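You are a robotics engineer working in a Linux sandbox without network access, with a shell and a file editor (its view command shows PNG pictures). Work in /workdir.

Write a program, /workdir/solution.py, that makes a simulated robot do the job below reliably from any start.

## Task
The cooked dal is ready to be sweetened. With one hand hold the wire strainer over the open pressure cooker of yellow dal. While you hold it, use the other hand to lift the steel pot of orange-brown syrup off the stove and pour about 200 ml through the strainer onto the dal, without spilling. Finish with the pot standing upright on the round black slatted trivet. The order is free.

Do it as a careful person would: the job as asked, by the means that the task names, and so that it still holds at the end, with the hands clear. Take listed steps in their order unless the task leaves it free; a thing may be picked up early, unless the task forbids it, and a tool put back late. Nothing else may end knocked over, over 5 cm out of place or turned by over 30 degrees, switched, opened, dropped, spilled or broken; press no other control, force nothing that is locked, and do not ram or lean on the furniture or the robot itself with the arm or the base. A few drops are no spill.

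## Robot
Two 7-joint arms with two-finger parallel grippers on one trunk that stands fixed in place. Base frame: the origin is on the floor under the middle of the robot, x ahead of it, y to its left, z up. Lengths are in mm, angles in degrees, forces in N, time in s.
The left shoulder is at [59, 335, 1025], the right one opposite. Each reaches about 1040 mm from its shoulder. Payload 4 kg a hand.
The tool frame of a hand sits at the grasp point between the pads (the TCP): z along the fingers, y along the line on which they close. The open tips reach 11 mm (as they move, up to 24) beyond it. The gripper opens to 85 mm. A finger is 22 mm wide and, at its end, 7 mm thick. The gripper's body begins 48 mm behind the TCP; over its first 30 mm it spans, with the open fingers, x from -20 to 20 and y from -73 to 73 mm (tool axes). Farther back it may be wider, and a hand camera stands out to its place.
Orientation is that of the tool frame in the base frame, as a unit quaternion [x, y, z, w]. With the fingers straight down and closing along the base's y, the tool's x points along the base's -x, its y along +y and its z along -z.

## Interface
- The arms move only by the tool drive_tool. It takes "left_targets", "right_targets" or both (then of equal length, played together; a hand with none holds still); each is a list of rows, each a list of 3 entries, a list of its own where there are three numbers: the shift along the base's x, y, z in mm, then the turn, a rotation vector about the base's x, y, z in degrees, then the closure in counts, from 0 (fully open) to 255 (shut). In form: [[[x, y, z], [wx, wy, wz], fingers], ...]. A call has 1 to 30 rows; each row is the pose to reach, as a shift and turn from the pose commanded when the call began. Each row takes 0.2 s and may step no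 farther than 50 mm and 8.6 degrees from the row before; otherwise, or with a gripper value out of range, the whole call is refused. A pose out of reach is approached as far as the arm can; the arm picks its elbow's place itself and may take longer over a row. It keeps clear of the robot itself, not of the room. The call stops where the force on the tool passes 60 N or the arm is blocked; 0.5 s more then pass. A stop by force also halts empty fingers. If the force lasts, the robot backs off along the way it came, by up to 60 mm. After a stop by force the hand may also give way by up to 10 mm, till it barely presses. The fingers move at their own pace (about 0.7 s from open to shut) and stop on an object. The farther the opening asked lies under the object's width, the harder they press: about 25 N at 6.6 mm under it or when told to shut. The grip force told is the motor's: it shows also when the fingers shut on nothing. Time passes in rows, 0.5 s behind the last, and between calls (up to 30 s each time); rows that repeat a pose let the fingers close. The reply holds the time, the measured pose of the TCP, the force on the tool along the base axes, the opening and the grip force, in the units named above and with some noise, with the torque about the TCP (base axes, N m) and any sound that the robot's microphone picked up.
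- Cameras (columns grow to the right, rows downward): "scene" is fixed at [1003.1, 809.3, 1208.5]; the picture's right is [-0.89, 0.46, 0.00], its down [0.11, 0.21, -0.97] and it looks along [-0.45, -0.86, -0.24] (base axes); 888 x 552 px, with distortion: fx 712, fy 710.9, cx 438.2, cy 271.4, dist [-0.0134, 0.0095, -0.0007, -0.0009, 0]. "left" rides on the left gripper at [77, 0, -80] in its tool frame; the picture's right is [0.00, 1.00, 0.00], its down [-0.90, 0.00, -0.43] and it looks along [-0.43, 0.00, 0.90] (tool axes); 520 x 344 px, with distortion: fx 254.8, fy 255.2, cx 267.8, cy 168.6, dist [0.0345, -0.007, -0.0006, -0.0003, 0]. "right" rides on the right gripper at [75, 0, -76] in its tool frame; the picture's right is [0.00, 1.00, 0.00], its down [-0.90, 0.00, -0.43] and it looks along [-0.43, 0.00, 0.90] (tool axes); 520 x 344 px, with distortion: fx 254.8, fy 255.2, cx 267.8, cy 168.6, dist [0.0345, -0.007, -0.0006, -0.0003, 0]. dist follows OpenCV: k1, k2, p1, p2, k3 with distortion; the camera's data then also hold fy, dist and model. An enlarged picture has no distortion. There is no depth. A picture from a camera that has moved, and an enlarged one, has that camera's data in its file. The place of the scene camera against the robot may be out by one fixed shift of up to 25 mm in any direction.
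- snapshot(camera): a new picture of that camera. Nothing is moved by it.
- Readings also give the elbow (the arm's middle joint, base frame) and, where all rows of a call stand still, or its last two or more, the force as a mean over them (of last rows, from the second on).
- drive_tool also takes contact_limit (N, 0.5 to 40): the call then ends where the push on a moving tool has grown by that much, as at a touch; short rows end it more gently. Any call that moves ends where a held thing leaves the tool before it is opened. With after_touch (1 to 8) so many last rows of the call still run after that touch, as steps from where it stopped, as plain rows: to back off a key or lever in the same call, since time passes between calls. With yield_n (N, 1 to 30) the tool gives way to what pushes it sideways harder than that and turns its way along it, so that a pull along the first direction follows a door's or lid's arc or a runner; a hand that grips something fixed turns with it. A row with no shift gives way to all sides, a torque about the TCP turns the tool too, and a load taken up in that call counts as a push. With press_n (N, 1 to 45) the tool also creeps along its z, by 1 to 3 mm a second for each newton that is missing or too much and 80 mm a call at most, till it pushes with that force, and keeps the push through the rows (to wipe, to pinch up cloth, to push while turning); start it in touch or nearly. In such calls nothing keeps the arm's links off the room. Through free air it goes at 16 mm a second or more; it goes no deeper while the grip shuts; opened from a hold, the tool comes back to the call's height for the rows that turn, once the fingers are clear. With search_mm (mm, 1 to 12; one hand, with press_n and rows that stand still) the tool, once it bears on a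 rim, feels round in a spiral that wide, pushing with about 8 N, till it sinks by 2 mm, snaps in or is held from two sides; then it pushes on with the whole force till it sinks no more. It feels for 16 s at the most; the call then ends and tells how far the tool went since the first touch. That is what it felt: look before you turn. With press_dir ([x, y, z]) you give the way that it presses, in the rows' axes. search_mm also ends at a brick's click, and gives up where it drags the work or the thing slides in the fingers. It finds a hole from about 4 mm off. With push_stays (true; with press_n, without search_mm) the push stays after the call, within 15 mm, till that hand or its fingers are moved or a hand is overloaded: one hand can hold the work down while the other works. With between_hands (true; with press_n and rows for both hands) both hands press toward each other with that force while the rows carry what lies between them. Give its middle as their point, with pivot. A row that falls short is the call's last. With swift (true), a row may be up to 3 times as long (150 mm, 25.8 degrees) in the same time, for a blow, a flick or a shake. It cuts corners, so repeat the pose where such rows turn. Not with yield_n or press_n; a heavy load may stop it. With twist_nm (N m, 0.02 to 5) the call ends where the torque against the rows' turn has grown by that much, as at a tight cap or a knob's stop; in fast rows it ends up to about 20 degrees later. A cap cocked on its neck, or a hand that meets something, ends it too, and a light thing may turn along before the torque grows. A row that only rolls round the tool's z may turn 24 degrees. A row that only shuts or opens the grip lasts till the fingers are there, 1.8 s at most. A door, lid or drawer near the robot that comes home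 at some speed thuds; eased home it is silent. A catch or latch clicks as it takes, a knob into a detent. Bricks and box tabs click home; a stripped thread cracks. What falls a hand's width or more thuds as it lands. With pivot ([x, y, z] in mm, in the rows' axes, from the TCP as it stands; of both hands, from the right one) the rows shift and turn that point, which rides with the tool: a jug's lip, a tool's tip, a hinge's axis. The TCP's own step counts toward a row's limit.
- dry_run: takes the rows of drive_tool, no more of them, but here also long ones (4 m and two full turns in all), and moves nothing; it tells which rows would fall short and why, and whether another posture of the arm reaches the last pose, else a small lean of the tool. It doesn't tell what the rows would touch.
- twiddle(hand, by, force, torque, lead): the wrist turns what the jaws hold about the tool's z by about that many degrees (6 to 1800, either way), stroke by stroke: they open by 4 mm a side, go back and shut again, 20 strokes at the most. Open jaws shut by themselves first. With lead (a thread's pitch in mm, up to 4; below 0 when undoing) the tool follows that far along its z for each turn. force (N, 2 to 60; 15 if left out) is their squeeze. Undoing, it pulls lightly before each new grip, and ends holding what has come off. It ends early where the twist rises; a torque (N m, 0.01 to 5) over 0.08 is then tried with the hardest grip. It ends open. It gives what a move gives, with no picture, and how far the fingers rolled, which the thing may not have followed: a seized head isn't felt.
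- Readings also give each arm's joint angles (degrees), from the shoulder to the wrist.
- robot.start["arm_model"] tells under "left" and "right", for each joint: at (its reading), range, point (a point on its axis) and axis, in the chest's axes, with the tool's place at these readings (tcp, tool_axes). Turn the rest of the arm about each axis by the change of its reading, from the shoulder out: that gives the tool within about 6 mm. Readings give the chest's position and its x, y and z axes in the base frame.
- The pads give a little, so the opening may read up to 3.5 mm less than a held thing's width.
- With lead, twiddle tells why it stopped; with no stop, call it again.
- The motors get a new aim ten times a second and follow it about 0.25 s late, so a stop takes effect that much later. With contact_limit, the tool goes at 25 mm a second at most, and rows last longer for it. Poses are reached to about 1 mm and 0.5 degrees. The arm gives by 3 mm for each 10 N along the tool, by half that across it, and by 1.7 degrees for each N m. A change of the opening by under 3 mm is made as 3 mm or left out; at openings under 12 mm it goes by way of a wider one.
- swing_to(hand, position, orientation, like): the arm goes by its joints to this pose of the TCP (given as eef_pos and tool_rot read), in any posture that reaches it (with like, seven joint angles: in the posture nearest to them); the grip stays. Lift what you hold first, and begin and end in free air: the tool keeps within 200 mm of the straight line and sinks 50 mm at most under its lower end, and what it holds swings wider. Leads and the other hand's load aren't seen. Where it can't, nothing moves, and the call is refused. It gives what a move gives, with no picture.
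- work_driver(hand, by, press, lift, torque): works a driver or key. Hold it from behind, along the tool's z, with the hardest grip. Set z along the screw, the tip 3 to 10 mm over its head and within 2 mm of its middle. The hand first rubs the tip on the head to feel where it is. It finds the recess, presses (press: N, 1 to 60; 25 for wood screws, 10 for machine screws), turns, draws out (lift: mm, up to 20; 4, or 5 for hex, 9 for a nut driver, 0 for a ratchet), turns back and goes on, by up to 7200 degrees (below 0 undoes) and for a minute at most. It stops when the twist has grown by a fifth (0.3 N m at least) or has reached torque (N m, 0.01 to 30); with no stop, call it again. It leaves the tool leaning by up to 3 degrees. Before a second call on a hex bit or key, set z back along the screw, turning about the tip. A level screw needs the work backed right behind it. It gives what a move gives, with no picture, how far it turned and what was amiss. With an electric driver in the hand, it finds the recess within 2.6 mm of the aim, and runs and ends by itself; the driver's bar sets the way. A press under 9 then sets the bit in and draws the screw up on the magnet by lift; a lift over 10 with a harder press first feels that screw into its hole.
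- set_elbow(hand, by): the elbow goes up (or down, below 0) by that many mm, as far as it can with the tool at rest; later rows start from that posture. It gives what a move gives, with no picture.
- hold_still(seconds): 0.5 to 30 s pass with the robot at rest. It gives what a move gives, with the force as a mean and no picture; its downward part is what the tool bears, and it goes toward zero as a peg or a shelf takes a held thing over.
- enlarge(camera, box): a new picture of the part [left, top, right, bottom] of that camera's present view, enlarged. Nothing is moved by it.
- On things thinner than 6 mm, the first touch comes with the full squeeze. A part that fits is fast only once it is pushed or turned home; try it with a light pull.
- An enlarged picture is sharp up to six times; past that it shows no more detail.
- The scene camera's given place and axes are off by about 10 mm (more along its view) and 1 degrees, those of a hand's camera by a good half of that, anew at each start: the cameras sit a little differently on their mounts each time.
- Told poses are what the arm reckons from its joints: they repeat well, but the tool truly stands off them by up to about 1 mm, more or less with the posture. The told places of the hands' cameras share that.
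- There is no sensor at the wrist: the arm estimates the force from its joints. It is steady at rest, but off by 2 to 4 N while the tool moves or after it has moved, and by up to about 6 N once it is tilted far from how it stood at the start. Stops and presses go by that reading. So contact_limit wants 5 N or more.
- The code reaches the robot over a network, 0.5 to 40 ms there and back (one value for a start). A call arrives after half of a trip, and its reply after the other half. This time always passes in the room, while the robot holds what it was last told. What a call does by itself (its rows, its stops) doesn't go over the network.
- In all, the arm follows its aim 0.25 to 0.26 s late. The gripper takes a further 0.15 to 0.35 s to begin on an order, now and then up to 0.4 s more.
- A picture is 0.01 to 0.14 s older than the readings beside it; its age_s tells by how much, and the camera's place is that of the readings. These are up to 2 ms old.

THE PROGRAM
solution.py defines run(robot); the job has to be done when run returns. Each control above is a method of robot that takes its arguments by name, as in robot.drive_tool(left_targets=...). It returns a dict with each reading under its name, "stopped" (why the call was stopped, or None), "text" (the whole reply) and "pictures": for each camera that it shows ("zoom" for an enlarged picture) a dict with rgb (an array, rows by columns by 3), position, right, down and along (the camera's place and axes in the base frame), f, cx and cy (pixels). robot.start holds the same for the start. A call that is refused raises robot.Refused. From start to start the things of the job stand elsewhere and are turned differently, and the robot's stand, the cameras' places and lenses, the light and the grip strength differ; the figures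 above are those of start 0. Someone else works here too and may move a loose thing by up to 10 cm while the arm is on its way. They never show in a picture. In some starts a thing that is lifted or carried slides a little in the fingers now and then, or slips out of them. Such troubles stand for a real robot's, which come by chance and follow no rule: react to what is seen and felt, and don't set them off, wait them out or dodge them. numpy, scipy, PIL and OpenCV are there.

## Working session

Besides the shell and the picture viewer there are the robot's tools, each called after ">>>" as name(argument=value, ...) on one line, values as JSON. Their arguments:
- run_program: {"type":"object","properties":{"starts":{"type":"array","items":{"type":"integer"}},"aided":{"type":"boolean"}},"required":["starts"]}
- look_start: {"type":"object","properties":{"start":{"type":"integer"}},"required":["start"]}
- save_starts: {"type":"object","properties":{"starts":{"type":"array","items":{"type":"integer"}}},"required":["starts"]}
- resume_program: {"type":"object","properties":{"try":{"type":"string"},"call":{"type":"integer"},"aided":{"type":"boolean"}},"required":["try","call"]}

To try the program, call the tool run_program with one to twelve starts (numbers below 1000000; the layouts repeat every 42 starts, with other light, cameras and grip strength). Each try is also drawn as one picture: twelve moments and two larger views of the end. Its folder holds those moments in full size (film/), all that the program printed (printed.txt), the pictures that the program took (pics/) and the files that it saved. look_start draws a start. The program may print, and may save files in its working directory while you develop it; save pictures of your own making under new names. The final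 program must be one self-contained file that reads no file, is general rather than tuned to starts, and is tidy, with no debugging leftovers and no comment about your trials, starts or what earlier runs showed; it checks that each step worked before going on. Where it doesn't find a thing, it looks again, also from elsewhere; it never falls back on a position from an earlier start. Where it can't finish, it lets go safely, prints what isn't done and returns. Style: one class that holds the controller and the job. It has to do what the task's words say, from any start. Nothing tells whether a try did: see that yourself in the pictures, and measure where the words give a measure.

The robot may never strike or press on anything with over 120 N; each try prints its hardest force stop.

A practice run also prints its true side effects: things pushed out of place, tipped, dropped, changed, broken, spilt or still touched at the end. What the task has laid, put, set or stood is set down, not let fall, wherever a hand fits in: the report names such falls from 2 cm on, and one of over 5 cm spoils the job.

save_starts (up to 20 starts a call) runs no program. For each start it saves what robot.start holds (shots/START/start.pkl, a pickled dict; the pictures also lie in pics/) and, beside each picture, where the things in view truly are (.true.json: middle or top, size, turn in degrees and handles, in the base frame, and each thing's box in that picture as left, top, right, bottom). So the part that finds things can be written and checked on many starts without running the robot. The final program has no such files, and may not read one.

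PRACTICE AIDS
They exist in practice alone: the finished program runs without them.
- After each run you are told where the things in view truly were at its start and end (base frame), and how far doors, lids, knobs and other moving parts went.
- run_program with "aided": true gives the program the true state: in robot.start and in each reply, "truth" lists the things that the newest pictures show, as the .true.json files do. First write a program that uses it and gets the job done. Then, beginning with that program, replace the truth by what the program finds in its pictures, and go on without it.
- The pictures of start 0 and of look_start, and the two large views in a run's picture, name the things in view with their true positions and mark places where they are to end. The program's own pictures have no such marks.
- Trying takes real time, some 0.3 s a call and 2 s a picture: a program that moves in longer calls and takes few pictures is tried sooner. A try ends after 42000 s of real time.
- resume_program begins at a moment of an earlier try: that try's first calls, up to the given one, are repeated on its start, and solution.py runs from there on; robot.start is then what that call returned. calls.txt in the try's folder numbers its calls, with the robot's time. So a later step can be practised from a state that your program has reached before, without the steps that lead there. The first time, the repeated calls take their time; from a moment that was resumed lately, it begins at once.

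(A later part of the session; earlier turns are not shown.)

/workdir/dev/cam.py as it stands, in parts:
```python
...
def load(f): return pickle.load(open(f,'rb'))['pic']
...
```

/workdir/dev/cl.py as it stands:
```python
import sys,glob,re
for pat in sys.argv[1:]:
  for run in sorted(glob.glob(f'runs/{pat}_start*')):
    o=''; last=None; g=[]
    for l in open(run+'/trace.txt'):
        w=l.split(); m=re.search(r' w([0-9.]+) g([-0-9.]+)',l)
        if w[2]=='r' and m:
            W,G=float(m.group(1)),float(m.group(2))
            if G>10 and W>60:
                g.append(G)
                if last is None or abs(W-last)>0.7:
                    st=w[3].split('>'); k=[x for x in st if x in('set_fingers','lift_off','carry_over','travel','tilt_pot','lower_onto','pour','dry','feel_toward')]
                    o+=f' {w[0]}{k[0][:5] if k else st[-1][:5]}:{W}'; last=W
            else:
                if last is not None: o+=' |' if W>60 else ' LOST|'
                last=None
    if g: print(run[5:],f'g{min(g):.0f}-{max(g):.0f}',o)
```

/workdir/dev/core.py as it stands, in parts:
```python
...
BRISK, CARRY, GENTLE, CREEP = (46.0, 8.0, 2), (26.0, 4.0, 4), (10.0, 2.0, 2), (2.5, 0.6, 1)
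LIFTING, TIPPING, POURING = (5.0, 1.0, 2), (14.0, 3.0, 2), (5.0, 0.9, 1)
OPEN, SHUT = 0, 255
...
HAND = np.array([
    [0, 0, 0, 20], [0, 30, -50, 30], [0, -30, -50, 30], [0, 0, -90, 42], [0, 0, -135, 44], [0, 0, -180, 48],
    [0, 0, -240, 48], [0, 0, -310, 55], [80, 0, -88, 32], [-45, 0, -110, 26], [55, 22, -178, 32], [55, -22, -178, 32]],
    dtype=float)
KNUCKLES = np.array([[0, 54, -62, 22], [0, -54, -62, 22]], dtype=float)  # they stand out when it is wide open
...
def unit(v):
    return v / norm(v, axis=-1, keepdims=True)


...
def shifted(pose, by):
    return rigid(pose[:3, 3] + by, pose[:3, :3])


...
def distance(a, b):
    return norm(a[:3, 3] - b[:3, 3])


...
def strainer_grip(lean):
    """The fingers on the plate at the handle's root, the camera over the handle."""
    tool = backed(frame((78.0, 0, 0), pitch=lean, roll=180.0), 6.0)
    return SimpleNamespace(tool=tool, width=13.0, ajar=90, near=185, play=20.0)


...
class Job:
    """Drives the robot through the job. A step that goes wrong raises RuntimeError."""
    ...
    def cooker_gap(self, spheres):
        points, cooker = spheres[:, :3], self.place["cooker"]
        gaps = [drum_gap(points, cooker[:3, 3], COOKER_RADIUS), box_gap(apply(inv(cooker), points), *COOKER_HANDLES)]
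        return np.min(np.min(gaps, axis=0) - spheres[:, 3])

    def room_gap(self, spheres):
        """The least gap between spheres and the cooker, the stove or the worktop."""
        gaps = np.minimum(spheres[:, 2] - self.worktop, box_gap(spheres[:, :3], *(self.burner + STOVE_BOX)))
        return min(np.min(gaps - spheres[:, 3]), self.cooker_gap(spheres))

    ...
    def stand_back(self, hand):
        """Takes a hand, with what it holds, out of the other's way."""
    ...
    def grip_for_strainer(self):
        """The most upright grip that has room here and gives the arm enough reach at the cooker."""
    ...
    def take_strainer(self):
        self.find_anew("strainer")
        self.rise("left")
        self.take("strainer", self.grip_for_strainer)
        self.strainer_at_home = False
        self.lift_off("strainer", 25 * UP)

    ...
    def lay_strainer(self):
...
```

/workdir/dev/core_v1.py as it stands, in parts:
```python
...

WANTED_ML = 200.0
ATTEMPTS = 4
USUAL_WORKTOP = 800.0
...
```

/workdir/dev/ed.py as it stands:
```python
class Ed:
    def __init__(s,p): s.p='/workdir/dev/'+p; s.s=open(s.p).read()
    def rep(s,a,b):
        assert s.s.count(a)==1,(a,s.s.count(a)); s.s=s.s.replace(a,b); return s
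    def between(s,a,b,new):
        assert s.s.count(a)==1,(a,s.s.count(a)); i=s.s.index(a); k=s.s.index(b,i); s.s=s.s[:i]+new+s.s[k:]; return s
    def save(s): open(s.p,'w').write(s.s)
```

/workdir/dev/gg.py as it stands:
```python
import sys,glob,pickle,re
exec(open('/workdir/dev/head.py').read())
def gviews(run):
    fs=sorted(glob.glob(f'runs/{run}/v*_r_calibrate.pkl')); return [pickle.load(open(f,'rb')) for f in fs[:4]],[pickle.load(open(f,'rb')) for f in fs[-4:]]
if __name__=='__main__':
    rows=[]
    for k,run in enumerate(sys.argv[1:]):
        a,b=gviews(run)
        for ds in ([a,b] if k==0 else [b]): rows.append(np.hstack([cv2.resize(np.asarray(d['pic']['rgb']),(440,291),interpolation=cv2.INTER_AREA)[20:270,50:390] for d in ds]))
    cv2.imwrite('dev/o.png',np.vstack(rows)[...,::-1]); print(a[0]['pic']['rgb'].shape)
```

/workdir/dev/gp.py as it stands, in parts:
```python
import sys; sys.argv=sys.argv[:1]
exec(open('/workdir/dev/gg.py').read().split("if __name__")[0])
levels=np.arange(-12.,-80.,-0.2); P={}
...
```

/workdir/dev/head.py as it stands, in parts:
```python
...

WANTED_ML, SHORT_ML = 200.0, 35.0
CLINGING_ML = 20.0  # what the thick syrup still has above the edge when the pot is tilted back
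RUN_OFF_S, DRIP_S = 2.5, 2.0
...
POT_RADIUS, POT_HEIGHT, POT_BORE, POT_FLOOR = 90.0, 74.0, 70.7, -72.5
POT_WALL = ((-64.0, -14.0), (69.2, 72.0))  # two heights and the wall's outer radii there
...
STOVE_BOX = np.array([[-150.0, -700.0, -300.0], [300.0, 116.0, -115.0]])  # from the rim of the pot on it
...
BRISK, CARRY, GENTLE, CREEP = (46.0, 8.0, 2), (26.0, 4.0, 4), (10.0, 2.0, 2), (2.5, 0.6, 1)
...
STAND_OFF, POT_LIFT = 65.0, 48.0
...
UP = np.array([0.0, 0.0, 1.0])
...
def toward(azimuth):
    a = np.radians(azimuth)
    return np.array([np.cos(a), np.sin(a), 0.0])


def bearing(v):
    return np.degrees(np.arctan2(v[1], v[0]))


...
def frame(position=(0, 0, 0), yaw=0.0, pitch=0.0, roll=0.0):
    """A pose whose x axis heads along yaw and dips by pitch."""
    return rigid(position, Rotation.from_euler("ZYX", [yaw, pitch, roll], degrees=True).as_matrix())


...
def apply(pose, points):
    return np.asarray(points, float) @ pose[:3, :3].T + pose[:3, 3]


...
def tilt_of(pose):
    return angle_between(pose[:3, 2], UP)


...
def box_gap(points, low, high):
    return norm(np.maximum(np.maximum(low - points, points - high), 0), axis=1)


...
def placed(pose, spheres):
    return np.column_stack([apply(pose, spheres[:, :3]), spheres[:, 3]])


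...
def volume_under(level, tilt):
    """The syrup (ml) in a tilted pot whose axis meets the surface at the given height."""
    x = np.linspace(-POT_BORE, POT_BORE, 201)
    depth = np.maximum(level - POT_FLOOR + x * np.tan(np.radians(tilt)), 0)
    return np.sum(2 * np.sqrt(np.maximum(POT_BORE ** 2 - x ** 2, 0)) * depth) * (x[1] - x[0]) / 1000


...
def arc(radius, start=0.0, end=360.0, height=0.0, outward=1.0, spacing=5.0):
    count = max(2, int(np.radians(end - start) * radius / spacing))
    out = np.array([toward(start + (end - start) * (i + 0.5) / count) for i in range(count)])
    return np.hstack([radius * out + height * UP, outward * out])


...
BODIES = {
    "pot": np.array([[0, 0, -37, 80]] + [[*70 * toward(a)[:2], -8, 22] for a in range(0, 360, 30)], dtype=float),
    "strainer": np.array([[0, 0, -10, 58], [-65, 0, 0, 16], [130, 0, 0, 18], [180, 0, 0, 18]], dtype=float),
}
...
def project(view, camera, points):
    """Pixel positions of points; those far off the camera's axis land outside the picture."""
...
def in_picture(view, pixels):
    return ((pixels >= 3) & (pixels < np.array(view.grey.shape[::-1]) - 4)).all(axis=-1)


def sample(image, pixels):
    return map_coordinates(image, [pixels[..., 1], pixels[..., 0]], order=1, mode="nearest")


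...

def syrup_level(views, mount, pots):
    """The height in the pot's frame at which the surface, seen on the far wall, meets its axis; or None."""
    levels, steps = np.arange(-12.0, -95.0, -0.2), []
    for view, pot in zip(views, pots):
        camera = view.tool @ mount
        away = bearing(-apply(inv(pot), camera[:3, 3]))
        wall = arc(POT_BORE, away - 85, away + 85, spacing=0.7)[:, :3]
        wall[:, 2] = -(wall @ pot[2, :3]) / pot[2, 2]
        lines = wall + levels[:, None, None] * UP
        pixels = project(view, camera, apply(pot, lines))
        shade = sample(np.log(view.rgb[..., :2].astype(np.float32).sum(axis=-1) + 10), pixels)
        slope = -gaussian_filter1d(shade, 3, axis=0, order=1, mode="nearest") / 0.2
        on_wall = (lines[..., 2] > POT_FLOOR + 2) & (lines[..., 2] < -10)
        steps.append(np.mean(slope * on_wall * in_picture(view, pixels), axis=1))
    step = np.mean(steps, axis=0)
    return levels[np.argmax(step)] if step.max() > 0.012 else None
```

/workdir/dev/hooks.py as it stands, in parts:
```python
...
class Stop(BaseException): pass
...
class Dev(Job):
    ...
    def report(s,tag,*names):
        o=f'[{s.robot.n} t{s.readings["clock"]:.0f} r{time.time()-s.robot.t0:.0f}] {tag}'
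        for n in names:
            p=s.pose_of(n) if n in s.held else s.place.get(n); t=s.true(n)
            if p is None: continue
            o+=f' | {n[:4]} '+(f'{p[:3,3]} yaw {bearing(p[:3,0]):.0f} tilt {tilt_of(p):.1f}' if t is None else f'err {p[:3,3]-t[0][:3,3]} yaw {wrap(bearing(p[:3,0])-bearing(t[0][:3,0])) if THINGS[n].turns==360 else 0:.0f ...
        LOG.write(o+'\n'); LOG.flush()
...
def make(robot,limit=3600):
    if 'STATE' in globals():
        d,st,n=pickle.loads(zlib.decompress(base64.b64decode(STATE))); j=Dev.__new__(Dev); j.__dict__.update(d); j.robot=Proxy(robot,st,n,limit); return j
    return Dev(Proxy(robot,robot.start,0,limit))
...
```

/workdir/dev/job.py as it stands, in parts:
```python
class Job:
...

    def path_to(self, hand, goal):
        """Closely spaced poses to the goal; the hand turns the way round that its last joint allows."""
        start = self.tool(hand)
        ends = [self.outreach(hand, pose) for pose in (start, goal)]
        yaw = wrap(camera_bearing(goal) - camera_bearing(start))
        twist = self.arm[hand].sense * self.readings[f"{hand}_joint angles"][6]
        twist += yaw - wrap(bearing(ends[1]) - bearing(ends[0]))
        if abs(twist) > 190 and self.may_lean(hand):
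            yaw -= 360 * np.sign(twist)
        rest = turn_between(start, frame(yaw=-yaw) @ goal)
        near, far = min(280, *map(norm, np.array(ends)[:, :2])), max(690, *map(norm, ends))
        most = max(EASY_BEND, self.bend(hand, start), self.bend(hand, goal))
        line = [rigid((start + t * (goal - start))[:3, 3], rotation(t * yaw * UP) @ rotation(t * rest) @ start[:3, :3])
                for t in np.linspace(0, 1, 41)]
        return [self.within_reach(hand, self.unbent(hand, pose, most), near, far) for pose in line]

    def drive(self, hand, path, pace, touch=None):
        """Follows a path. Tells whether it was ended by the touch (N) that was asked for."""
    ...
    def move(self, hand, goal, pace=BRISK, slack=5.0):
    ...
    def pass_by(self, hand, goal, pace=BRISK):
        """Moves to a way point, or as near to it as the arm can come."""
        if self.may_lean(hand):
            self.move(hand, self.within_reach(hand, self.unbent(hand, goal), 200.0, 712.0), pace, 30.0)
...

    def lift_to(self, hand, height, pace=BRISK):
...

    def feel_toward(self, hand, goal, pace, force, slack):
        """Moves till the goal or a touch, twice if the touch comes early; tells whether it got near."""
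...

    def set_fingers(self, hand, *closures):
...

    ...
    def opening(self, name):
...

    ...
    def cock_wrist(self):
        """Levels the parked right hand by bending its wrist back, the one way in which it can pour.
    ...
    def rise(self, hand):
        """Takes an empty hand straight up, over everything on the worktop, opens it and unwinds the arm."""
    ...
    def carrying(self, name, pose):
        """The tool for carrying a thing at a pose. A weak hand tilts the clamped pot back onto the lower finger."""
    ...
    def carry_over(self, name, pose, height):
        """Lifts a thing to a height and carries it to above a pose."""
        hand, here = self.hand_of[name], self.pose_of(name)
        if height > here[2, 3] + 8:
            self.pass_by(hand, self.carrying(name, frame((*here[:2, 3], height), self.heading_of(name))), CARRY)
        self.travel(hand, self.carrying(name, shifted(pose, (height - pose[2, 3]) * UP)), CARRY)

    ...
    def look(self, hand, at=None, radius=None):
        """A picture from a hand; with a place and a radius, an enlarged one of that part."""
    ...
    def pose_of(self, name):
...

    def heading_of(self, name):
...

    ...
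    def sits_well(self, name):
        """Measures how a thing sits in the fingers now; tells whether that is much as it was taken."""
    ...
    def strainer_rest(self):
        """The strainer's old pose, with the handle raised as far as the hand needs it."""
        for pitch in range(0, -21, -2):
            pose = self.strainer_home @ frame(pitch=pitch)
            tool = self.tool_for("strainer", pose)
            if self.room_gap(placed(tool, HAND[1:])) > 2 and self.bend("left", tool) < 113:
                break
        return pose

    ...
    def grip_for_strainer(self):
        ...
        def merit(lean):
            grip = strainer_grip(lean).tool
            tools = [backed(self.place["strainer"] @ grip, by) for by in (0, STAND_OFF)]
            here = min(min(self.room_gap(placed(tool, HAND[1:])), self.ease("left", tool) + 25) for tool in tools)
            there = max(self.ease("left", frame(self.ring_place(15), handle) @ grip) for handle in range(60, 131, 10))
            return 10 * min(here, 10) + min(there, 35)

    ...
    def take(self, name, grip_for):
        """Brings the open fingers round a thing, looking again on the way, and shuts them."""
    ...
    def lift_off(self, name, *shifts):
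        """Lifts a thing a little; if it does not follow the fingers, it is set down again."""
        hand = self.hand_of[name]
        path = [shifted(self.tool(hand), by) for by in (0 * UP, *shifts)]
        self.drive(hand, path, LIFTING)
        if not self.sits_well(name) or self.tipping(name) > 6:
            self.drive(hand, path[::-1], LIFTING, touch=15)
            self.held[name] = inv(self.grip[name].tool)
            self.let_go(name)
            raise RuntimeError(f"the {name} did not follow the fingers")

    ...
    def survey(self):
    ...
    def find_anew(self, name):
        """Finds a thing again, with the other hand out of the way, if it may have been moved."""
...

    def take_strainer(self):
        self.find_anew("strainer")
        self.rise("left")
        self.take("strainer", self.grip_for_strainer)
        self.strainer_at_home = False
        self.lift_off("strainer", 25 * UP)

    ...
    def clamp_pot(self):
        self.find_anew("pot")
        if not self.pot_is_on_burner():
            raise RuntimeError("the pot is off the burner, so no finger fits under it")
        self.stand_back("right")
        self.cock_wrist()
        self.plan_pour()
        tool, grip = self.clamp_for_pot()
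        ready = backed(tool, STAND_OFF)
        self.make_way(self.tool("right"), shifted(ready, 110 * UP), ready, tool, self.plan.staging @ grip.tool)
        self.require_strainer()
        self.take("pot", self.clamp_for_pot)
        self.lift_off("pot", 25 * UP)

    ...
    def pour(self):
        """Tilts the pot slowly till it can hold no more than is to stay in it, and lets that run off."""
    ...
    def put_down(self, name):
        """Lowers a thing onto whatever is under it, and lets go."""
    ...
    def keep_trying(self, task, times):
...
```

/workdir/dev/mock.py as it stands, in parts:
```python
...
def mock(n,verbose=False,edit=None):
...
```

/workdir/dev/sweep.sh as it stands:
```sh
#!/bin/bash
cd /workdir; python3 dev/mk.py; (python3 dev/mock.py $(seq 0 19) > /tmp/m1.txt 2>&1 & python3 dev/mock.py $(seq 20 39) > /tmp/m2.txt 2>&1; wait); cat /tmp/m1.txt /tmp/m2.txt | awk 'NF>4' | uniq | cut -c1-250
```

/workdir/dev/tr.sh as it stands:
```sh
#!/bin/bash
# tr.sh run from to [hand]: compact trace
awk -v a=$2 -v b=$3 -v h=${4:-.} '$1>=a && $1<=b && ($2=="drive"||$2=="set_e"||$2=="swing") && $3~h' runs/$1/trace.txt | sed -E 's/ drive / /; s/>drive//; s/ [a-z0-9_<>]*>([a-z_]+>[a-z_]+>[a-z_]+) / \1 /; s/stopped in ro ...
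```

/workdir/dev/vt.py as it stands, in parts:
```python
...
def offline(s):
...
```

```bash
cd /workdir; cat > /tmp/e.py <<'E'
import sys; sys.path.insert(0,'/workdir/dev')
from ed import Ed
h=Ed('head.py')
i=h.s.index('def syrup_level')
h.s=h.s[:i]+'''def syrup_level(views, mount, pots):
    """The syrup's height in the standing pot, or None: the lowest clear step into dark on the far wall."""
    levels, steps = np.arange(-12.0, POT_FLOOR + 2, -0.2), []
    radii = np.interp(levels, *POT_WALL)
    for view, pot in zip(views, pots):
        camera = view.tool @ mount
        away = bearing(-apply(inv(pot), camera[:3, 3]))
        outward = arc(POT_BORE, away - 85, away + 85, spacing=0.7)[:, 3:]
        pixels = project(view, camera, apply(pot, radii[:, None, None] * outward + levels[:, None, None] * UP))
        shade = sample(np.log(view.rgb[..., :2].astype(np.float32).sum(axis=-1) + 10), pixels)
        slope = -gaussian_filter1d(shade, 3, axis=0, order=1, mode="nearest") / 0.2
        steps.append(np.mean(slope * in_picture(view, pixels), axis=1))
    step = np.mean(steps, axis=0)
    clear = (step == maximum_filter(step, 15)) & (step > max(0.6 * step.max(), 0.012))
    return levels[clear].min() if clear.any() else None


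'''
h.rep('WANTED_ML, SHORT_ML = 200.0, 35.0','WANTED_ML = 200.0\nSHORT_ML = 50.0  # a shortfall that the level shows beyond doubt')
h.save()
E
python3 /tmp/e.py; python3 dev/mk.py; python3 dev/gp.py; python3 - <<'E'
import pickle
exec(open('/workdir/dev/head.py').read())
P=pickle.load(open('/tmp/prof.pkl','rb'))
print([f"{r[2]}/{r[9:]}:{volume_under(P[r,0]['level'],0):.0f}-{volume_under(P[r,0]['level'],0)-volume_under(P[r,1]['level'],0):.0f}" for r in sorted({r for r,k in P})])
E
cat > dev/fall.py <<'E'
# mock: regrasp a fallen strainer at random poses, lay it home
exec(open('/workdir/dev/mock.py').read().split("if __name__")[0])
import builtins
rng=np.random.default_rng(int(sys.argv[1]))
for k in range(int(sys.argv[2])):
    n=int(rng.integers(40)); r=offline(n); home=r.place['strainer']
    if k==0: n=34; r=offline(n); home=r.place['strainer']; p=frame((473,34,852),-172,22)
    else:
      while True:
        p=home@frame((rng.uniform(-30,150),rng.normal(0,40),0),rng.normal(0,30),rng.choice([0,14])); b=placed(p,BODIES['strainer'])
        if p[0,3]>390 and r.cooker_gap(b)>0 and np.min(box_gap(b[:,:3],*(r.burner+STOVE_BOX))-b[:,3])>0: break
    def run(j):
        j.place=dict(r.place); j.burner=r.burner; j.strainer_home=home; j.disturbed.add('strainer')
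        try: j.stand_back('left'); j.take_strainer(); j.stand_back('left'); j.lay_strainer()
        except (RuntimeError,Ref) as e: builtins.print('  FAIL',p[:3,3],round(bearing(p[:3,0])),round(tilt_of(p)),'>'.join(x.name for x in traceback.extract_tb(e.__traceback__)[1:]),e,j.readings['left_joint angles'].round())
    Job.run=run
    mock(n,False,lambda room:room.place.update(strainer=p))
E
(python3 dev/fall.py 1 60 >/tmp/f1 & python3 dev/fall.py 2 60 > /tmp/f2; wait); cat /tmp/f1 /tmp/f2 | awk 'NF>4' | cut -c1-200
```

```text
['2/0:488-185', '2/11:501-185', '2/13:498-213', '2/28:498-176', '2/3:488-204', '2/50:488-195', '2/60:498-185', '2/81:501-160', '2/9:498-179', '3/0:488-242', '3/12:488-242', '3/13:498-239', '3/14:488-198', '3/24:498-207', '3/25:501-229', '3/27:501-213', '3/39:498-232', '3/5:488-210', '3/60:498-188', '3/81:501-213']
13 65 r None take_strainer/l:room=-4.7
14 67 r None -/l:room=-11.8 take_strainer/l:room=-12.1
34 58 r None take_strainer/l:limJ4=4.5
38 65 r None take_strainer/l:room=-1.9
33 82 r None take_strainer/l:limJ7=2.8
35 55 r None take_strainer/l:room=-0.7
8 53 r None take_strainer/l:limJ6=0.1
33 74 r None -/l:limJ7=5.4
3 56 r None take_strainer/l:limJ6=2.9
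34 69 r None take_strainer/l:limJ7=2.0
6 54 r None -/l:limJ7=4.0
10 56 r None -/l:room=-0.9 take_strainer/l:room=-4.5
24 65 r None -/l:room=0.7 take_strainer/l:room=-7.2
14 65 r None take_strainer/l:room=-12.8
23 66 r None -/l:room=-11.4 take_strainer/l:room=-11.6
38 66 r None -/l:room=-2.4 take_strainer/l:room=-9.1
0 67 r None -/l:room=-1.5 take_strainer/l:room=-0.6
33 72 r None -/l:limJ7=1.5
6 54 r None -/l:limJ7=4.0
33 72 r None -/l:limJ7=1.2
10 56 r None -/l:room=-8.3 take_strainer/l:room=-13.5
33 72 r None -/l:limJ7=2.3
34 69 r None take_strainer/l:limJ7=2.5
```

```bash
cd /workdir; cp dev/job.py dev/job_v7.py; cp dev/head.py dev/head_v7.py; python3 dev/mk.py final; cp solution.py dev/solution_v7.py; dev/sweep.sh
cat > dev/r12.py <<'E'
def drop(j):
    j.survey()
    for h in (150,110):
        if not j.keep_trying(j.take_strainer,2): break
        try:
            j.lift_to('left',j.worktop+50+h,CARRY); j.place['strainer']=j.pose_of('strainer'); del j.held['strainer']; j.set_fingers('left',195,195,195)
        except RuntimeError: pass
        if not j.keep_trying(j.return_strainer,3): break
    if 'strainer' in j.held: j.put_down('strainer')
def calib(j):
    j.stand_back('left'); j.stand_back('right'); j.cock_wrist()
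    ring=np.array([640,max(j.place['cooker'][1,3]-300,-640),943.])
    j.plan=SimpleNamespace(ring=ring,heading=30,handle=90,staging=frame((*(ring-120*toward(30))[:2],j.burner[2]+POT_LIFT),30))
    j.take('pot',j.clamp_for_pot); j.lift_off('pot',25*UP); j.stand_back('right')
    Dev.check_seats=lambda s:s.sits_well('pot'); Dev.stand_back=lambda s,h:None
    def wait(s,t):
        if t==RUN_OFF_S: Job.wait(s,t); s.look('right'); s.report('end','pot')
    Dev.wait=wait
    j.pour(); print('CAL',round(j.full_ml))
def run(robot):
    j=make(robot,7000); steps(j,drop,calib)
E
python3 dev/mk.py dev/r12.py
```

```text
6 194 l h60/60 survey/l:limJ7=4.0
9 211 r h70/80 set_pot_down/l:limJ6=2.9 -/l:limJ6=4.0
26 212 r h70/80 set_pot_down/l:limJ6=5.7 -/l:limJ6=5.6
28 216 l h70/110 pour/r:load=13.1
```

>>> run_program(starts=[0,13,24,60,81,22,33], aided=true)

```text
start 0: the program ran to its end; ended at 288 s after 169 calls; force stops 0; side effects: spilled 195 ml or g; syrup pot is still touched; something was spilt; picture: runs/024_start0/film.png
truly, at the start (base frame, mm): wire strainer middle [507.0, 272.0, 824.0], turned -95.0 degrees; steel pot middle [919.0, 50.0, 982.0], turned -90.0 degrees; pressure cooker middle [585.0, -170.0, 858.0], turned 97.0 degrees; trivet middle [695.0, 188.0, 808.0], turned -85.0 degrees
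truly, at the end (base frame, mm): wire strainer middle [512.0, 204.0, 824.0], turned -99.0 degrees; steel pot middle [562.0, -580.0, 1024.0], turned -68.0 degrees; pressure cooker middle [585.0, -170.0, 858.0], turned 97.0 degrees; trivet middle [695.0, 188.0, 808.0], turned -85.0 degrees; small frying pan middle [775.0, -743.0, 835.0], turned -86.0 degrees; right burner knob middle [770.0, -340.0, 855.0], turned to 0.0 degrees (shut 0.0, open 170.0)
truly, parts that move: left burner knob turns from 0 (shut) to 170 (open) degrees: 0 at the start, 0 to 0 on the way, 0 at the end; rear burner knob turns from 0 (shut) to 170 (open) degrees: 0 at the start, 0 to 0 on the way, 0 at the end; right burner knob turns from 0 (shut) to 170 (open) degrees: 0 at the start, 0 to 0 on the way, 0 at the end; tongs arm turns from 0 (shut) to 32 (open) degrees: 9 at the start, 9 to 9 on the way, 9 at the end
Trouble: the strainer is no longer where it was.
Trouble: the strainer did not lie as before.
Trouble: the strainer slipped out of the fingers.
Trouble: the strainer did not lie as before.
CAL 488

start 13: the program ran to its end; ended at 267 s after 167 calls; force stops 0; side effects: spilled 201 ml or g; syrup pot is still touched; strainer was dropped, not set down; something was spilt; picture: runs/024_start13/film.png
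truly, at the start (base frame, mm): wire strainer middle [525.0, 126.0, 824.0], turned -90.0 degrees; steel pot middle [919.0, 0.0, 982.0], turned -90.0 degrees; pressure cooker middle [539.0, -311.0, 858.0], turned -93.0 degrees; trivet middle [687.0, 322.0, 808.0], turned -86.0 degrees; left burner knob middle [770.0, -60.0, 855.0], turned to 0.0 degrees (shut 0.0, open 170.0); rear burner knob middle [770.0, -225.0, 855.0], turned to 0.0 degrees (shut 0.0, open 170.0)
truly, at the end (base frame, mm): wire strainer middle [526.0, 126.0, 824.0], turned -90.0 degrees; steel pot middle [550.0, -598.0, 1015.0], turned -66.0 degrees; pressure cooker middle [539.0, -311.0, 858.0], turned -93.0 degrees; trivet middle [687.0, 322.0, 808.0], turned -86.0 degrees; small frying pan middle [775.0, -793.0, 835.0], turned -86.0 degrees; right burner knob middle [770.0, -390.0, 855.0], turned to 0.0 degrees (shut 0.0, open 170.0); serving spoon middle [601.0, 647.0, 810.0], turned -91.0 degrees
truly, parts that move: left burner knob turns from 0 (shut) to 170 (open) degrees: 0 at the start, 0 to 0 on the way, 0 at the end; rear burner knob turns from 0 (shut) to 170 (open) degrees: 0 at the start, 0 to 0 on the way, 0 at the end; right burner knob turns from 0 (shut) to 170 (open) degrees: 0 at the start, 0 to 0 on the way, 0 at the end; tongs arm turns from 0 (shut) to 32 (open) degrees: 9 at the start, 9 to 9 on the way, 9 at the end
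Trouble: the strainer did not lie as before.
Trouble: the strainer did not lie as before.
CAL 498

start 24: the program ran to its end; ended at 353 s after 220 calls; force stops 0; side effects: spilled 195 ml or g; strainer was pushed out of place; syrup pot is still touched; something was spilt; picture: runs/024_start24/film.png
truly, at the start (base frame, mm): wire strainer middle [410.0, 132.0, 824.0], turned -90.0 degrees; steel pot middle [819.0, 50.0, 982.0], turned -90.0 degrees; pressure cooker middle [500.0, -164.0, 858.0], turned -90.0 degrees; trivet middle [577.0, 162.0, 808.0], turned 169.0 degrees; left burner knob middle [670.0, -10.0, 855.0], turned to 0.0 degrees (shut 0.0, open 170.0); rear burner knob middle [670.0, -175.0, 855.0], turned to 0.0 degrees (shut 0.0, open 170.0)
truly, at the end (base frame, mm): wire strainer middle [377.0, 32.0, 813.0], turned -115.0 degrees; steel pot middle [555.0, -450.0, 1016.0], turned -68.0 degrees; pressure cooker middle [500.0, -164.0, 858.0], turned -90.0 degrees; trivet middle [577.0, 162.0, 808.0], turned 169.0 degrees; right burner knob middle [670.0, -340.0, 855.0], turned to 0.0 degrees (shut 0.0, open 170.0); burner head middle [819.0, -400.0, 918.0], turned -90.0 degrees; pan support middle [819.0, -400.0, 924.0], turned -90.0 degrees; rear burner knob middle [670.0, -175.0, 855.0], turned to 0.0 degrees (shut 0.0, open 170.0)
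truly, parts that move: left burner knob turns from 0 (shut) to 170 (open) degrees: 0 at the start, 0 to 0 on the way, 0 at the end; rear burner knob turns from 0 (shut) to 170 (open) degrees: 0 at the start, 0 to 0 on the way, 0 at the end; right burner knob turns from 0 (shut) to 170 (open) degrees: 0 at the start, 0 to 0 on the way, 0 at the end; tongs arm turns from 0 (shut) to 32 (open) degrees: 9 at the start, 9 to 9 on the way, 9 at the end
Trouble: the strainer was not between the fingers.
Trouble: the strainer did not lie as before.
Trouble: the left arm cannot get to [367.   9. 882.].
Trouble: the left arm cannot get to [368.   9. 882.].
Trouble: the left arm cannot get to [368.   9. 882.].
CAL 498

start 60: the program ran to its end; ended at 215 s after 131 calls; force stops 0; side effects: spilled 189 ml or g; syrup pot is still touched; something was spilt; picture: runs/024_start60/film.png
truly, at the start (base frame, mm): wire strainer middle [460.0, 82.0, 824.0], turned -90.0 degrees; steel pot middle [869.0, 0.0, 982.0], turned -90.0 degrees; pressure cooker middle [601.0, -313.0, 858.0], turned -76.0 degrees; trivet middle [632.0, 264.0, 808.0], turned -3.0 degrees; rear burner knob middle [720.0, -225.0, 855.0], turned to 0.0 degrees (shut 0.0, open 170.0); left burner knob middle [720.0, -60.0, 855.0], turned to 0.0 degrees (shut 0.0, open 170.0)
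truly, at the end (base frame, mm): wire strainer middle [460.0, 80.0, 824.0], turned -90.0 degrees; steel pot middle [553.0, -601.0, 1015.0], turned -67.0 degrees; pressure cooker middle [601.0, -313.0, 858.0], turned -76.0 degrees; trivet middle [632.0, 264.0, 808.0], turned -3.0 degrees; small frying pan middle [725.0, -793.0, 835.0], turned -86.0 degrees; right burner knob middle [720.0, -390.0, 855.0], turned to 0.0 degrees (shut 0.0, open 170.0); serving spoon middle [551.0, 647.0, 810.0], turned -91.0 degrees; sponge middle [860.0, -635.0, 816.0]; burner head middle [869.0, -450.0, 918.0], turned -90.0 degrees; pan support middle [869.0, -450.0, 924.0], turned -90.0 degrees
truly, parts that move: rear burner knob turns from 0 (shut) to 170 (open) degrees: 0 at the start, 0 to 0 on the way, 0 at the end; left burner knob turns from 0 (shut) to 170 (open) degrees: 0 at the start, 0 to 0 on the way, 0 at the end; right burner knob turns from 0 (shut) to 170 (open) degrees: 0 at the start, 0 to 0 on the way, 0 at the end; tongs arm turns from 0 (shut) to 32 (open) degrees: 9 at the start, 9 to 9 on the way, 9 at the end
Trouble: the strainer did not lie as before.
CAL 494

start 81: the program ran to its end; ended at 351 s after 219 calls; force stops 0; side effects: spilled 380 ml or g; strainer was pushed out of place; syrup pot is still touched; something was spilt; picture: runs/024_start81/film.png
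truly, at the start (base frame, mm): wire strainer middle [510.0, 132.0, 824.0], turned -90.0 degrees; steel pot middle [919.0, 50.0, 982.0], turned -90.0 degrees; pressure cooker middle [604.0, -305.0, 858.0], turned -89.0 degrees; trivet middle [681.0, 381.0, 808.0], turned -21.0 degrees
truly, at the end (base frame, mm): wire strainer middle [517.0, 77.0, 814.0], turned -84.0 degrees; steel pot middle [562.0, -585.0, 991.0], turned -65.0 degrees; pressure cooker middle [604.0, -305.0, 858.0], turned -89.0 degrees; trivet middle [681.0, 381.0, 808.0], turned -21.0 degrees; small frying pan middle [775.0, -743.0, 835.0], turned -86.0 degrees; right burner knob middle [770.0, -340.0, 855.0], turned to 0.0 degrees (shut 0.0, open 170.0)
truly, parts that move: left burner knob turns from 0 (shut) to 170 (open) degrees: 0 at the start, 0 to 0 on the way, 0 at the end; rear burner knob turns from 0 (shut) to 170 (open) degrees: 0 at the start, 0 to 0 on the way, 0 at the end; right burner knob turns from 0 (shut) to 170 (open) degrees: 0 at the start, 0 to 0 on the way, 0 at the end; tongs arm turns from 0 (shut) to 32 (open) degrees: 9 at the start, 9 to 9 on the way, 9 at the end
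Trouble: the strainer did not follow the fingers.
Trouble: the strainer did not lie as before.
Trouble: the strainer did not lie as before.
Trouble: the strainer slipped out of the fingers.
Trouble: the strainer did not lie as before.
CAL 501

start 22: the program ran to its end; ended at 321 s after 194 calls; force stops 0; side effects: spilled 181 ml or g; syrup pot is still touched; strainer was dropped, not set down; something was spilt; picture: runs/024_start22/film.png
truly, at the start (base frame, mm): wire strainer middle [519.0, 106.0, 824.0], turned 0.0 degrees; steel pot middle [869.0, 0.0, 982.0], turned -90.0 degrees; pressure cooker middle [550.0, -214.0, 858.0], turned -90.0 degrees; trivet middle [620.0, 277.0, 808.0], turned -173.0 degrees
truly, at the end (base frame, mm): wire strainer middle [519.0, 106.0, 824.0], turned -1.0 degrees; steel pot middle [553.0, -503.0, 1016.0], turned -67.0 degrees; pressure cooker middle [550.0, -214.0, 858.0], turned -90.0 degrees; trivet middle [620.0, 277.0, 808.0], turned -173.0 degrees; right burner knob middle [720.0, -390.0, 855.0], turned to 0.0 degrees (shut 0.0, open 170.0); small frying pan middle [725.0, -793.0, 835.0], turned -86.0 degrees; burner head middle [869.0, -450.0, 918.0], turned -90.0 degrees; pan support middle [869.0, -450.0, 924.0], turned -90.0 degrees; rear burner knob middle [720.0, -225.0, 855.0], turned to 0.0 degrees (shut 0.0, open 170.0); serving spoon middle [551.0, 647.0, 810.0], turned -91.0 degrees
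truly, parts that move: rear burner knob turns from 0 (shut) to 170 (open) degrees: 0 at the start, 0 to 0 on the way, 0 at the end; right burner knob turns from 0 (shut) to 170 (open) degrees: 0 at the start, 0 to 0 on the way, 0 at the end; left burner knob turns from 0 (shut) to 170 (open) degrees: 0 at the start, 0 to 0 on the way, 0 at the end; tongs arm turns from 0 (shut) to 32 (open) degrees: 9 at the start, 9 to 9 on the way, 9 at the end
Trouble: the strainer did not lie as before.
Trouble: the strainer did not follow the fingers.
Trouble: the strainer did not lie as before.
CAL 501

start 33: the program ran to its end; ended at 282 s after 164 calls; force stops 0; side effects: spilled 189 ml or g; syrup pot is still touched; strainer was dropped, not set down; something was spilt; picture: runs/024_start33/film.png
truly, at the start (base frame, mm): wire strainer middle [505.0, 114.0, 824.0], turned 169.0 degrees; steel pot middle [869.0, -50.0, 982.0], turned -90.0 degrees; pressure cooker middle [601.0, -264.0, 858.0], turned -91.0 degrees; trivet middle [560.0, 305.0, 808.0], turned 161.0 degrees
truly, at the end (base frame, mm): wire strainer middle [504.0, 114.0, 824.0], turned 170.0 degrees; steel pot middle [554.0, -551.0, 1015.0], turned -60.0 degrees; pressure cooker middle [601.0, -264.0, 858.0], turned -91.0 degrees; trivet middle [560.0, 305.0, 808.0], turned 161.0 degrees; right burner knob middle [720.0, -440.0, 855.0], turned to 0.0 degrees (shut 0.0, open 170.0); serving spoon middle [551.0, 597.0, 810.0], turned -91.0 degrees; burner head middle [869.0, -500.0, 918.0], turned -90.0 degrees; pan support middle [869.0, -500.0, 924.0], turned -90.0 degrees; rear burner knob middle [720.0, -275.0, 855.0], turned to 0.0 degrees (shut 0.0, open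 170.0)
truly, parts that move: rear burner knob turns from 0 (shut) to 170 (open) degrees: 0 at the start, 0 to 0 on the way, 0 at the end; left burner knob turns from 0 (shut) to 170 (open) degrees: 0 at the start, 0 to 0 on the way, 0 at the end; tongs arm turns from 0 (shut) to 32 (open) degrees: 9 at the start, 9 to 9 on the way, 9 at the end; right burner knob turns from 0 (shut) to 170 (open) degrees: 0 at the start, 0 to 0 on the way, 0 at the end
Trouble: the strainer did not lie as before.
Trouble: the strainer did not lie as before.
CAL 501
```

```bash
cd /workdir; cp dev/solution_v7.py solution.py; grep -v MARK runs/024_start81/log.txt | tail -9 | cut -c1-150; tail -14 runs/024_start81/trace.txt | head -1 | cut -c1-20; dev/tr.sh 024_start81 205 220 r; grep -h " end " runs/024*/log.txt | cut -c1-100;  python3 dev/cl.py 024
```

```text
[189 t289 r384] seat True q0.94 tip0.7 off0.4 d0.9mm [-0.3 -0.6] w14.0 g44 | stra err [  0.3  -7.3 -21.2] yaw 0 tilt 13.5/14
[189 t289 r384] TROUBLE return_strainer the strainer did not lie as before
[200 t315 r410] still True 0.93 | pot err [-2.8  0.2 -0.6] yaw 0 tilt 0.0/0
[203 t318 r414] still True 0.81 | pot err [-2.7  0.4 -0.7] yaw 0 tilt 0.0/0
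[206 t324 r424] seat True q0.62 tip1.1 off0.9 d1.5mm [-0.  -1.1] w72.5 g44 | pot err [-3.3  0.3 -1.4] yaw 0 tilt 0.8/1
[210 t335 r833] seat False q-0.29 tip1.1 off0.9 d0.0mm [-0.  0.] w80.8 g43 | pot err [-10.5  -6.1  -5.6] yaw 0 tilt 0.3/19
[213 t339 r986] seat False q0.03 tip1.1 off0.9 d0.0mm [-0.  0.] w80.8 g44 | pot err [ 14.6   7.5 -34.3] yaw 0 tilt 25.3/45
[215 t342 r1104] seat False q0.07 tip1.1 off0.9 d0.0mm [-0.  0.] w80.8 g43 | pot err [ 24.9  13.  -44.6] yaw 0 tilt 36.9/56
[218 t347 r1220] end | pot err [ 26.   14.4 -48.2] yaw 0 tilt 39.7/59
206 snaps r lift_off
205 r steps><lambda>>calib>lift_off n6 t324 real4 p[855 44 1006] q[52 64 34 73 -46 -34 96] w72 g43 F[3 -1 -8] 
207 r carry_over>pm n4 t325 real53 p[855 45 1029] q[52 61 35 73 -46 -31 97] w83 g44 F[1 -0 -8] 
208 r pm>drive n18 t330 real202 p[669 -293 1029] q[14 42 34 132 29 -88 65] w80 g44 F[3 -1. -4] 
209 r pm>drive n18 t335 real151 p[482 -629 1029] q[-63 48 14 100 96 -102 59] w80 g42 F[1 -0 -7] 
211 r f>pour>move n4 t336 real47 p[498 -620 1015] q[-61 49 13 101 95 -100 60] w80 g43 F[-1 -2 -6] 
212 r f>pour>tilt_pot n10 t338 real99 p[504 -618 1048] q[-50 32 22 96 108 -86 38] w80 g43 F[2 -1 -7] 
214 r f>pour>tilt_pot n13 t341 real114 p[512. -613. 1063] q[-42 28 25 90 118 -82 25] w80 g43 F[0 -0 -6] 
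216 r f>pour>tilt_pot n4 t344 real48 p[514 -611 1068] q[-40 27 25 88 120 -80 22] w80 g41 F[2 -1 -6] 
219 r f>pour>tilt_pot n15 t350 real64 p[498 -621 1015. ] q[-62 49 12 101 95 -100 61] w80 g40 F[3 -1 0. ] 
[168 t284 r947] end | pot err [ 17.9  12.1 -63. ] yaw 0 tilt 40.3/40
[166 t263 r1073] end | pot err [ 21.3  12.3 -64. ] yaw 0 tilt 39.9/40
[193 t318 r956] end | pot err [ 18.4  11.  -64.1] yaw 0 tilt 39.5/39
[219 t349 r1109] end | pot err [ 18.5  10.8 -64.6] yaw 0 tilt 40.0/40
[163 t278 r939] end | pot err [ 18.9  11.8 -56.5] yaw 0 tilt 39.4/40
[130 t212 r947] end | pot err [ 19.7  11.4 -63.4] yaw 0 tilt 40.0/40
[218 t347 r1220] end | pot err [ 26.   14.4 -48.2] yaw 0 tilt 39.7/59
024_start0 g23-25  154set_f:72.3 159trave:73.3 169pour:69.2
024_start13 g18-19  152set_f:72.6
024_start22 g33-38  180set_f:72.4 184carry:71.3
024_start24 g19-20  206set_f:72.5 210carry:73.2
024_start33 g36-37  150set_f:72.3
024_start60 g38-41  116set_f:72.4 121trave:68.8 124pour:68.0
024_start81 g41-44  204set_f:72.5 207carry:83.2 208trave:80.8 219pour:80.0
```

```bash
cd /workdir; grep -v MARK runs/024_start24/log.txt | grep -B3 -m1 "cannot get" | cut -c1-150; n=$(grep -m1 "cannot get" runs/024_start24/log.txt | sed -E 's/^\[([0-9]+).*/\1/'); dev/tr.sh 024_start24 $((n-14)) $n l; grep "^$((n-1)) \|^$((n-1)):" runs/024_start24/calls.txt | cut -c1-300
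```

```text
[132 t207 r276] find | stra err [ -2.   -8.1 -22.3] yaw 0 tilt 14.0/14
[141 t223 r296] cal | stra err [ -2.7  -7.8 -21.4] yaw 0 tilt 14.4/14
[145 t229 r302] still True 0.86 | stra err [ -2.6  -7.5 -21.3] yaw 0 tilt 14.4/14
[149 t234 r309] TROUBLE return_strainer>f>take_strainer>take>move the left arm cannot get to [367.   9. 882.]
135 l calibrate>pm n7 t211 real2 p[241 12. 993] q[84 17 -13 116 49 71 -118] w85 g0 F[-0 -1 -2] 
137 l calibrate>pm n13 t216 real4 p[401. 161 990] q[-54 66 -102 112 35 58 31] w85 g0 F[-2. -0 -1] 
138 set_e l calibrate>pass_by>raise_elbow n0 t220 real3 p[400 161 990. ] q[-33 22 -34 113 -36 60 105] w85 g0 F[-1 0 -1] 
140 l calibrate>pm n10 t223 real2 p[393 75 1056] q[-8 18 -44 90 -4 72 112] w85 g0 F[-1 0 0. ] 
142 l lift_to>pm n2 t224 real1 p[392 75 1089] q[-8 17 -44 86 -5 77 112] w85 g0 F[-0 -0 -2] 
143 l take>pm n6 t226 real1 p[368 8 1087] q[25 21 -31 76 10 85 60] w55 g0 F[-0 1. 0] 
144 l take_strainer>take>move n11 t228 real2 p[366 8 903] q[27 30 -28 99 16 54 54] w55 g0 F[-1. 0 -0] 
146 l take_strainer>take>move n4 t230 real1 p[366 8 890. ] q[27 30 -27 102 17 50 52] w55 g0 F[-5 3 15] 
147 set_e l take>move>raise_elbow n0 t231 real1 p[366 8 890. ] q[41 27 -7 102 4 48 65] w55 g0 F[-5 2 15] 
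148 l take_strainer>take>move n3 t232 real1 p[366 8 890. ] q[41 28 -7 102 4 49 64] w55 g0 F[-10. 7 27] 
149 l take_strainer>take>move n2 t233 real2 p[367 8 890] q[41 28 -7 102 4 48 65] w54 g0 F[-16 11 42] 
148 232.8 s drive_tool
```

```bash
cd /workdir; python3 - <<'E'
import glob,re
exec(open('/workdir/dev/vt.py').read())
R=[]
for run in sorted(glob.glob('runs/02[0-4]_start*')):
    j=offline(int(run.split('start')[1])%42); seen=set()
    for f in sorted(glob.glob(run+'/v*_l_take.pkl')):
        d=pickle.load(open(f,'rb'))
        if d['hand_of']['pot']=='left': continue
        j.place['strainer']=p=d['place']['strainer']; k=tuple((p[:2,3]/15).round())
        if k in seen: continue
        seen.add(k); t,g=j.grip_for_strainer()
        R.append((round(j.room_gap(placed(t,np.vstack([HAND[1:],KNUCKLES]))),1),round(j.room_gap(placed(t,HAND[1:])),1),f[5:-11]))
print(len(R),sorted(R)[:10])
o=[]
for n in range(40):
    j=offline(n); t,g=j.grip_for_strainer(); o.append((round(j.room_gap(placed(t,np.vstack([HAND[1:],KNUCKLES])))),n))
print(sorted(o)[:6])
E
for s in 0 13 22 33 60 81 24; do echo $s $(python3 - <<E
import pickle,glob
last=None
for f in sorted(glob.glob('runs/024_start$s/v*_l_find.pkl')):
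    t=[(t['centre'][:2],t['yaw'],t['tilt']) for t in pickle.load(open(f,'rb'))['truth'] if 'strainer' in t['name']][0]
    if t!=last: print(str(t).replace('.0','').replace(' ',''),end=' ')
    last=t
E
); done
```

```text
90 [(np.float64(-22.0), np.float64(-11.1), '024_start24/v145'), (np.float64(0.2), np.float64(0.2), '024_start22/v063'), (np.float64(4.0), np.float64(4.0), '023_start5/v189'), (np.float64(8.7), np.float64(8.7), '024_start24/v084'), (np.float64(9.1), np.float64(9.1), '024_start13/v061'), (np.float64(9.2), np.float64(9.2), '023_start5/v088'), (np.float64(10.9), np.float64(10.9), '024_start22/v151'), (np.float64(11.0), np.float64(11.0), '021_start25/v033'), (np.float64(11.1), np.float64(11.1), '020_start25/v034'), (np.float64(11.3), np.float64(11.3), '020_start77/v036')]
[(12, 35), (13, 2), (13, 5), (13, 9), (13, 14), (13, 15)]
0 ([507,272],-95,0) ([531,327],-94,0) ([528,265],-92,0) ([520,233],-99,14) ([512,201],-100,0)
13 ([525,126],-90,0) ([525,65],-87,14) ([526,125],-91,0) ([524,76],-90,14) ([526,126],-90,0)
22 ([519,106],0,0) ([593,105],0,14) ([519,107],-1,0) ([523,105],-1,0) ([577,102],-2,14) ([519,106],-1,0)
33 ([505,114],169,0) ([423,108],-159,22) ([506,113],168,0) ([470,111],-172,0) ([504,114],170,0)
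60 ([460,82],-90,0) ([462,53],-88,0) ([461,11],-89,0) ([460,80],-90,0)
81 ([510,132],-90,0) ([510,60],-90,14) ([509,57],-89,14) ([510,132],-91,0) ([510,89],-91,0) ([517,78],-84,14)
24 ([410,132],-90,0) ([440,228],-92,14) ([438,159],-92,14) ([410,130],-90,0) ([377,32],-115,14)
```

```bash
cd /workdir; cat > /tmp/e.py <<'E'
import sys; sys.path.insert(0,'/workdir/dev')
from ed import Ed
j=Ed('job.py')
j.rep('''        """Lifts a thing a little; if it does not follow the fingers, it is set down again."""''','''        """Lifts a thing clear; if it does not follow the fingers, it is set down again."""''')
j.rep('''            self.drive(hand, path[::-1], LIFTING, touch=15)
''','''            for pose in path[-2::-1]:
                self.feel_toward(hand, pose, LIFTING, 15, 3)
''')
j.rep('''        self.lift_off("pot", 25 * UP)''','''        self.lift_off("pot", POT_LIFT * UP)''')
j.rep('''        if height > here[2, 3] + 8:
            self.pass_by(hand, self.carrying(name, frame((*here[:2, 3], height), self.heading_of(name))), CARRY)
''','''        lifted = self.carrying(name, frame((*here[:2, 3], height), self.heading_of(name)))
        if (lifted @ self.held[name])[2, 3] > here[2, 3] + 8:
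            self.pass_by(hand, lifted, CARRY)
''')
j.rep('''    def take_strainer(self):
        self.find_anew("strainer")
        self.rise("left")
''','''    def draw_strainer_clear(self):
        """Draws the strainer toward its old place with the shut fingers in its basket."""
        ring = self.place["strainer"][:3, 3]
        way, outward = (self.strainer_home[:3, 3] - ring) * (1, 1, 0), bearing(ring - self.arm["left"].shoulder)
        tool = max((frame(ring, outward + twist, roll=180) for twist in range(-90, 91, 15)), key=self.hand_gap)
        self.closure["left"] = strainer_grip(0).near
        self.pass_by("left", shifted(tool, 200 * UP))
        self.move("left", shifted(tool, 45 * UP), CARRY, 12.0)
        if self.feel_toward("left", tool, GENTLE, 9, 5):
            self.feel_toward("left", shifted(tool, way + 35 * unit(way)), GENTLE, 12, 5)

    def take_strainer(self):
        self.find_anew("strainer")
        self.rise("left")
        if self.hand_gap(self.grip_for_strainer()[0]) < -6 and distance(self.place["strainer"], self.strainer_home) > 20:
            self.draw_strainer_clear()
            raise RuntimeError("the strainer lay where the hand has no room")
''')
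j.rep('''    def path_to(self, hand, goal):''','''    def hand_gap(self, tool):
        """The same for a hand without its fingertips."""
        return self.room_gap(placed(tool, np.vstack([HAND[1:], KNUCKLES])))

    def path_to(self, hand, goal):''')
j.rep('if self.room_gap(placed(tool, HAND[1:])) > 2 and','if self.hand_gap(tool) > 2 and')
j.rep('min(min(self.room_gap(placed(tool, HAND[1:])), self.ease','min(min(self.hand_gap(tool), self.ease')
j.rep('''        if self.hand_gap(self.grip_for_strainer()[0]) < -6 and distance(self.place["strainer"], self.strainer_home) > 20:
''','''        astray = distance(self.place["strainer"], self.strainer_home) > 20
        if astray and self.hand_gap(self.grip_for_strainer()[0]) < -6:
''')
j.save()
E
python3 /tmp/e.py; dev/sweep.sh; echo; G=19 TIP=18 dev/sweep.sh
python3 - <<'E' > /tmp/keys.txt
import pickle
K={}
for n,m in ((39,'lift'),(34,'lift'),(3,'lift'),(0,'stage'),(27,'stage'),(24,'stage drag'),(14,'stage drag')):
    st=pickle.load(open(f'/workdir/shots/{n}/start.pkl','rb')); K[n]=([round(float(x),1) for x in list(st['left_eef_pos'])+list(st['right_eef_pos'])],m)
print('MODES=',K)
E
(cat /tmp/keys.txt; cat <<'E'
def loosen(s):
    s.set_fingers('right',8,8,SHUT,SHUT,SHUT); s.look('right'); s.report(f'loosened w{s.opening("pot")}','pot')
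def run(robot):
    j=make(robot,4500); here=np.r_[robot.start['left_eef_pos'],robot.start['right_eef_pos']]
    mode=set(' '.join(m for k,m in MODES.values() if norm(here-k)<3).split()); j.report(f'mode {mode}')
    _s=Dev.sits_well
    def sits_well(s,name):
        st=[x.name for x in traceback.extract_stack()]
        if name=='pot':
            for m,w in (('lift','lift_off'),('stage','line_up')):
                if m in mode and w in st: mode.discard(m); loosen(s)
        return _s(s,name)
    Dev.sits_well=sits_well
    def pour(s): raise Stop('ready to pour')
    Dev.pour=pour
    def astray(j):
        if 'drag' not in mode: return
        j.survey(); home=j.strainer_home
        j.keep_trying(j.take_strainer,3); j.keep_trying(j.return_strainer,3)
        j.strainer_home=frame((385,78,849)); j.rise('left'); j.draw_strainer_clear(); j.strainer_home=home
        j.find_anew('strainer'); g=j.hand_gap(j.grip_for_strainer()[0]); j.report(f'gap {g:.0f}','strainer')
        if g>-6: j.rise('left'); j.draw_strainer_clear()
        j.disturbed.add('strainer')
    steps(j,astray,'run')
E
) > dev/r13.py
```

```text
6 193 l h60/60 survey/l:limJ7=4.0
9 211 r h70/80 set_pot_down/l:limJ6=2.9 -/l:limJ6=4.0
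26 211 r h70/80 set_pot_down/l:limJ6=5.7 -/l:limJ6=5.6
28 214 l h70/110 pour/r:load=13.1

0 223 l h50/90 line_up/r:limJ6=3.6 line_up/r:-step=-13.9
1 200 l h60/90 line_up/r:limJ6=5.3
6 198 l h70/70 survey/l:limJ7=4.0
9 214 r h60/80 set_pot_down/l:limJ6=2.5 -/l:limJ6=3.7
13 218 l h50/80 line_up/r:limJ6=3.4
16 200 r h60/80 line_up/r:limJ6=5.7
26 215 r h60/80 set_pot_down/l:limJ6=5.2 -/l:limJ6=5.2
27 215 l h60/80 line_up/r:limJ6=5.0 line_up/r:-step=-13.5
28 218 l h60/90 line_up/r:limJ6=5.1
34 209 r h40/80 return_strainer/l:limJ4=5.1
38 215 l h60/80 line_up/r:limJ6=5.1 line_up/r:-step=-13.5
39 225 l h50/90 line_up/r:limJ6=4.1 line_up/r:-step=-13.6
```

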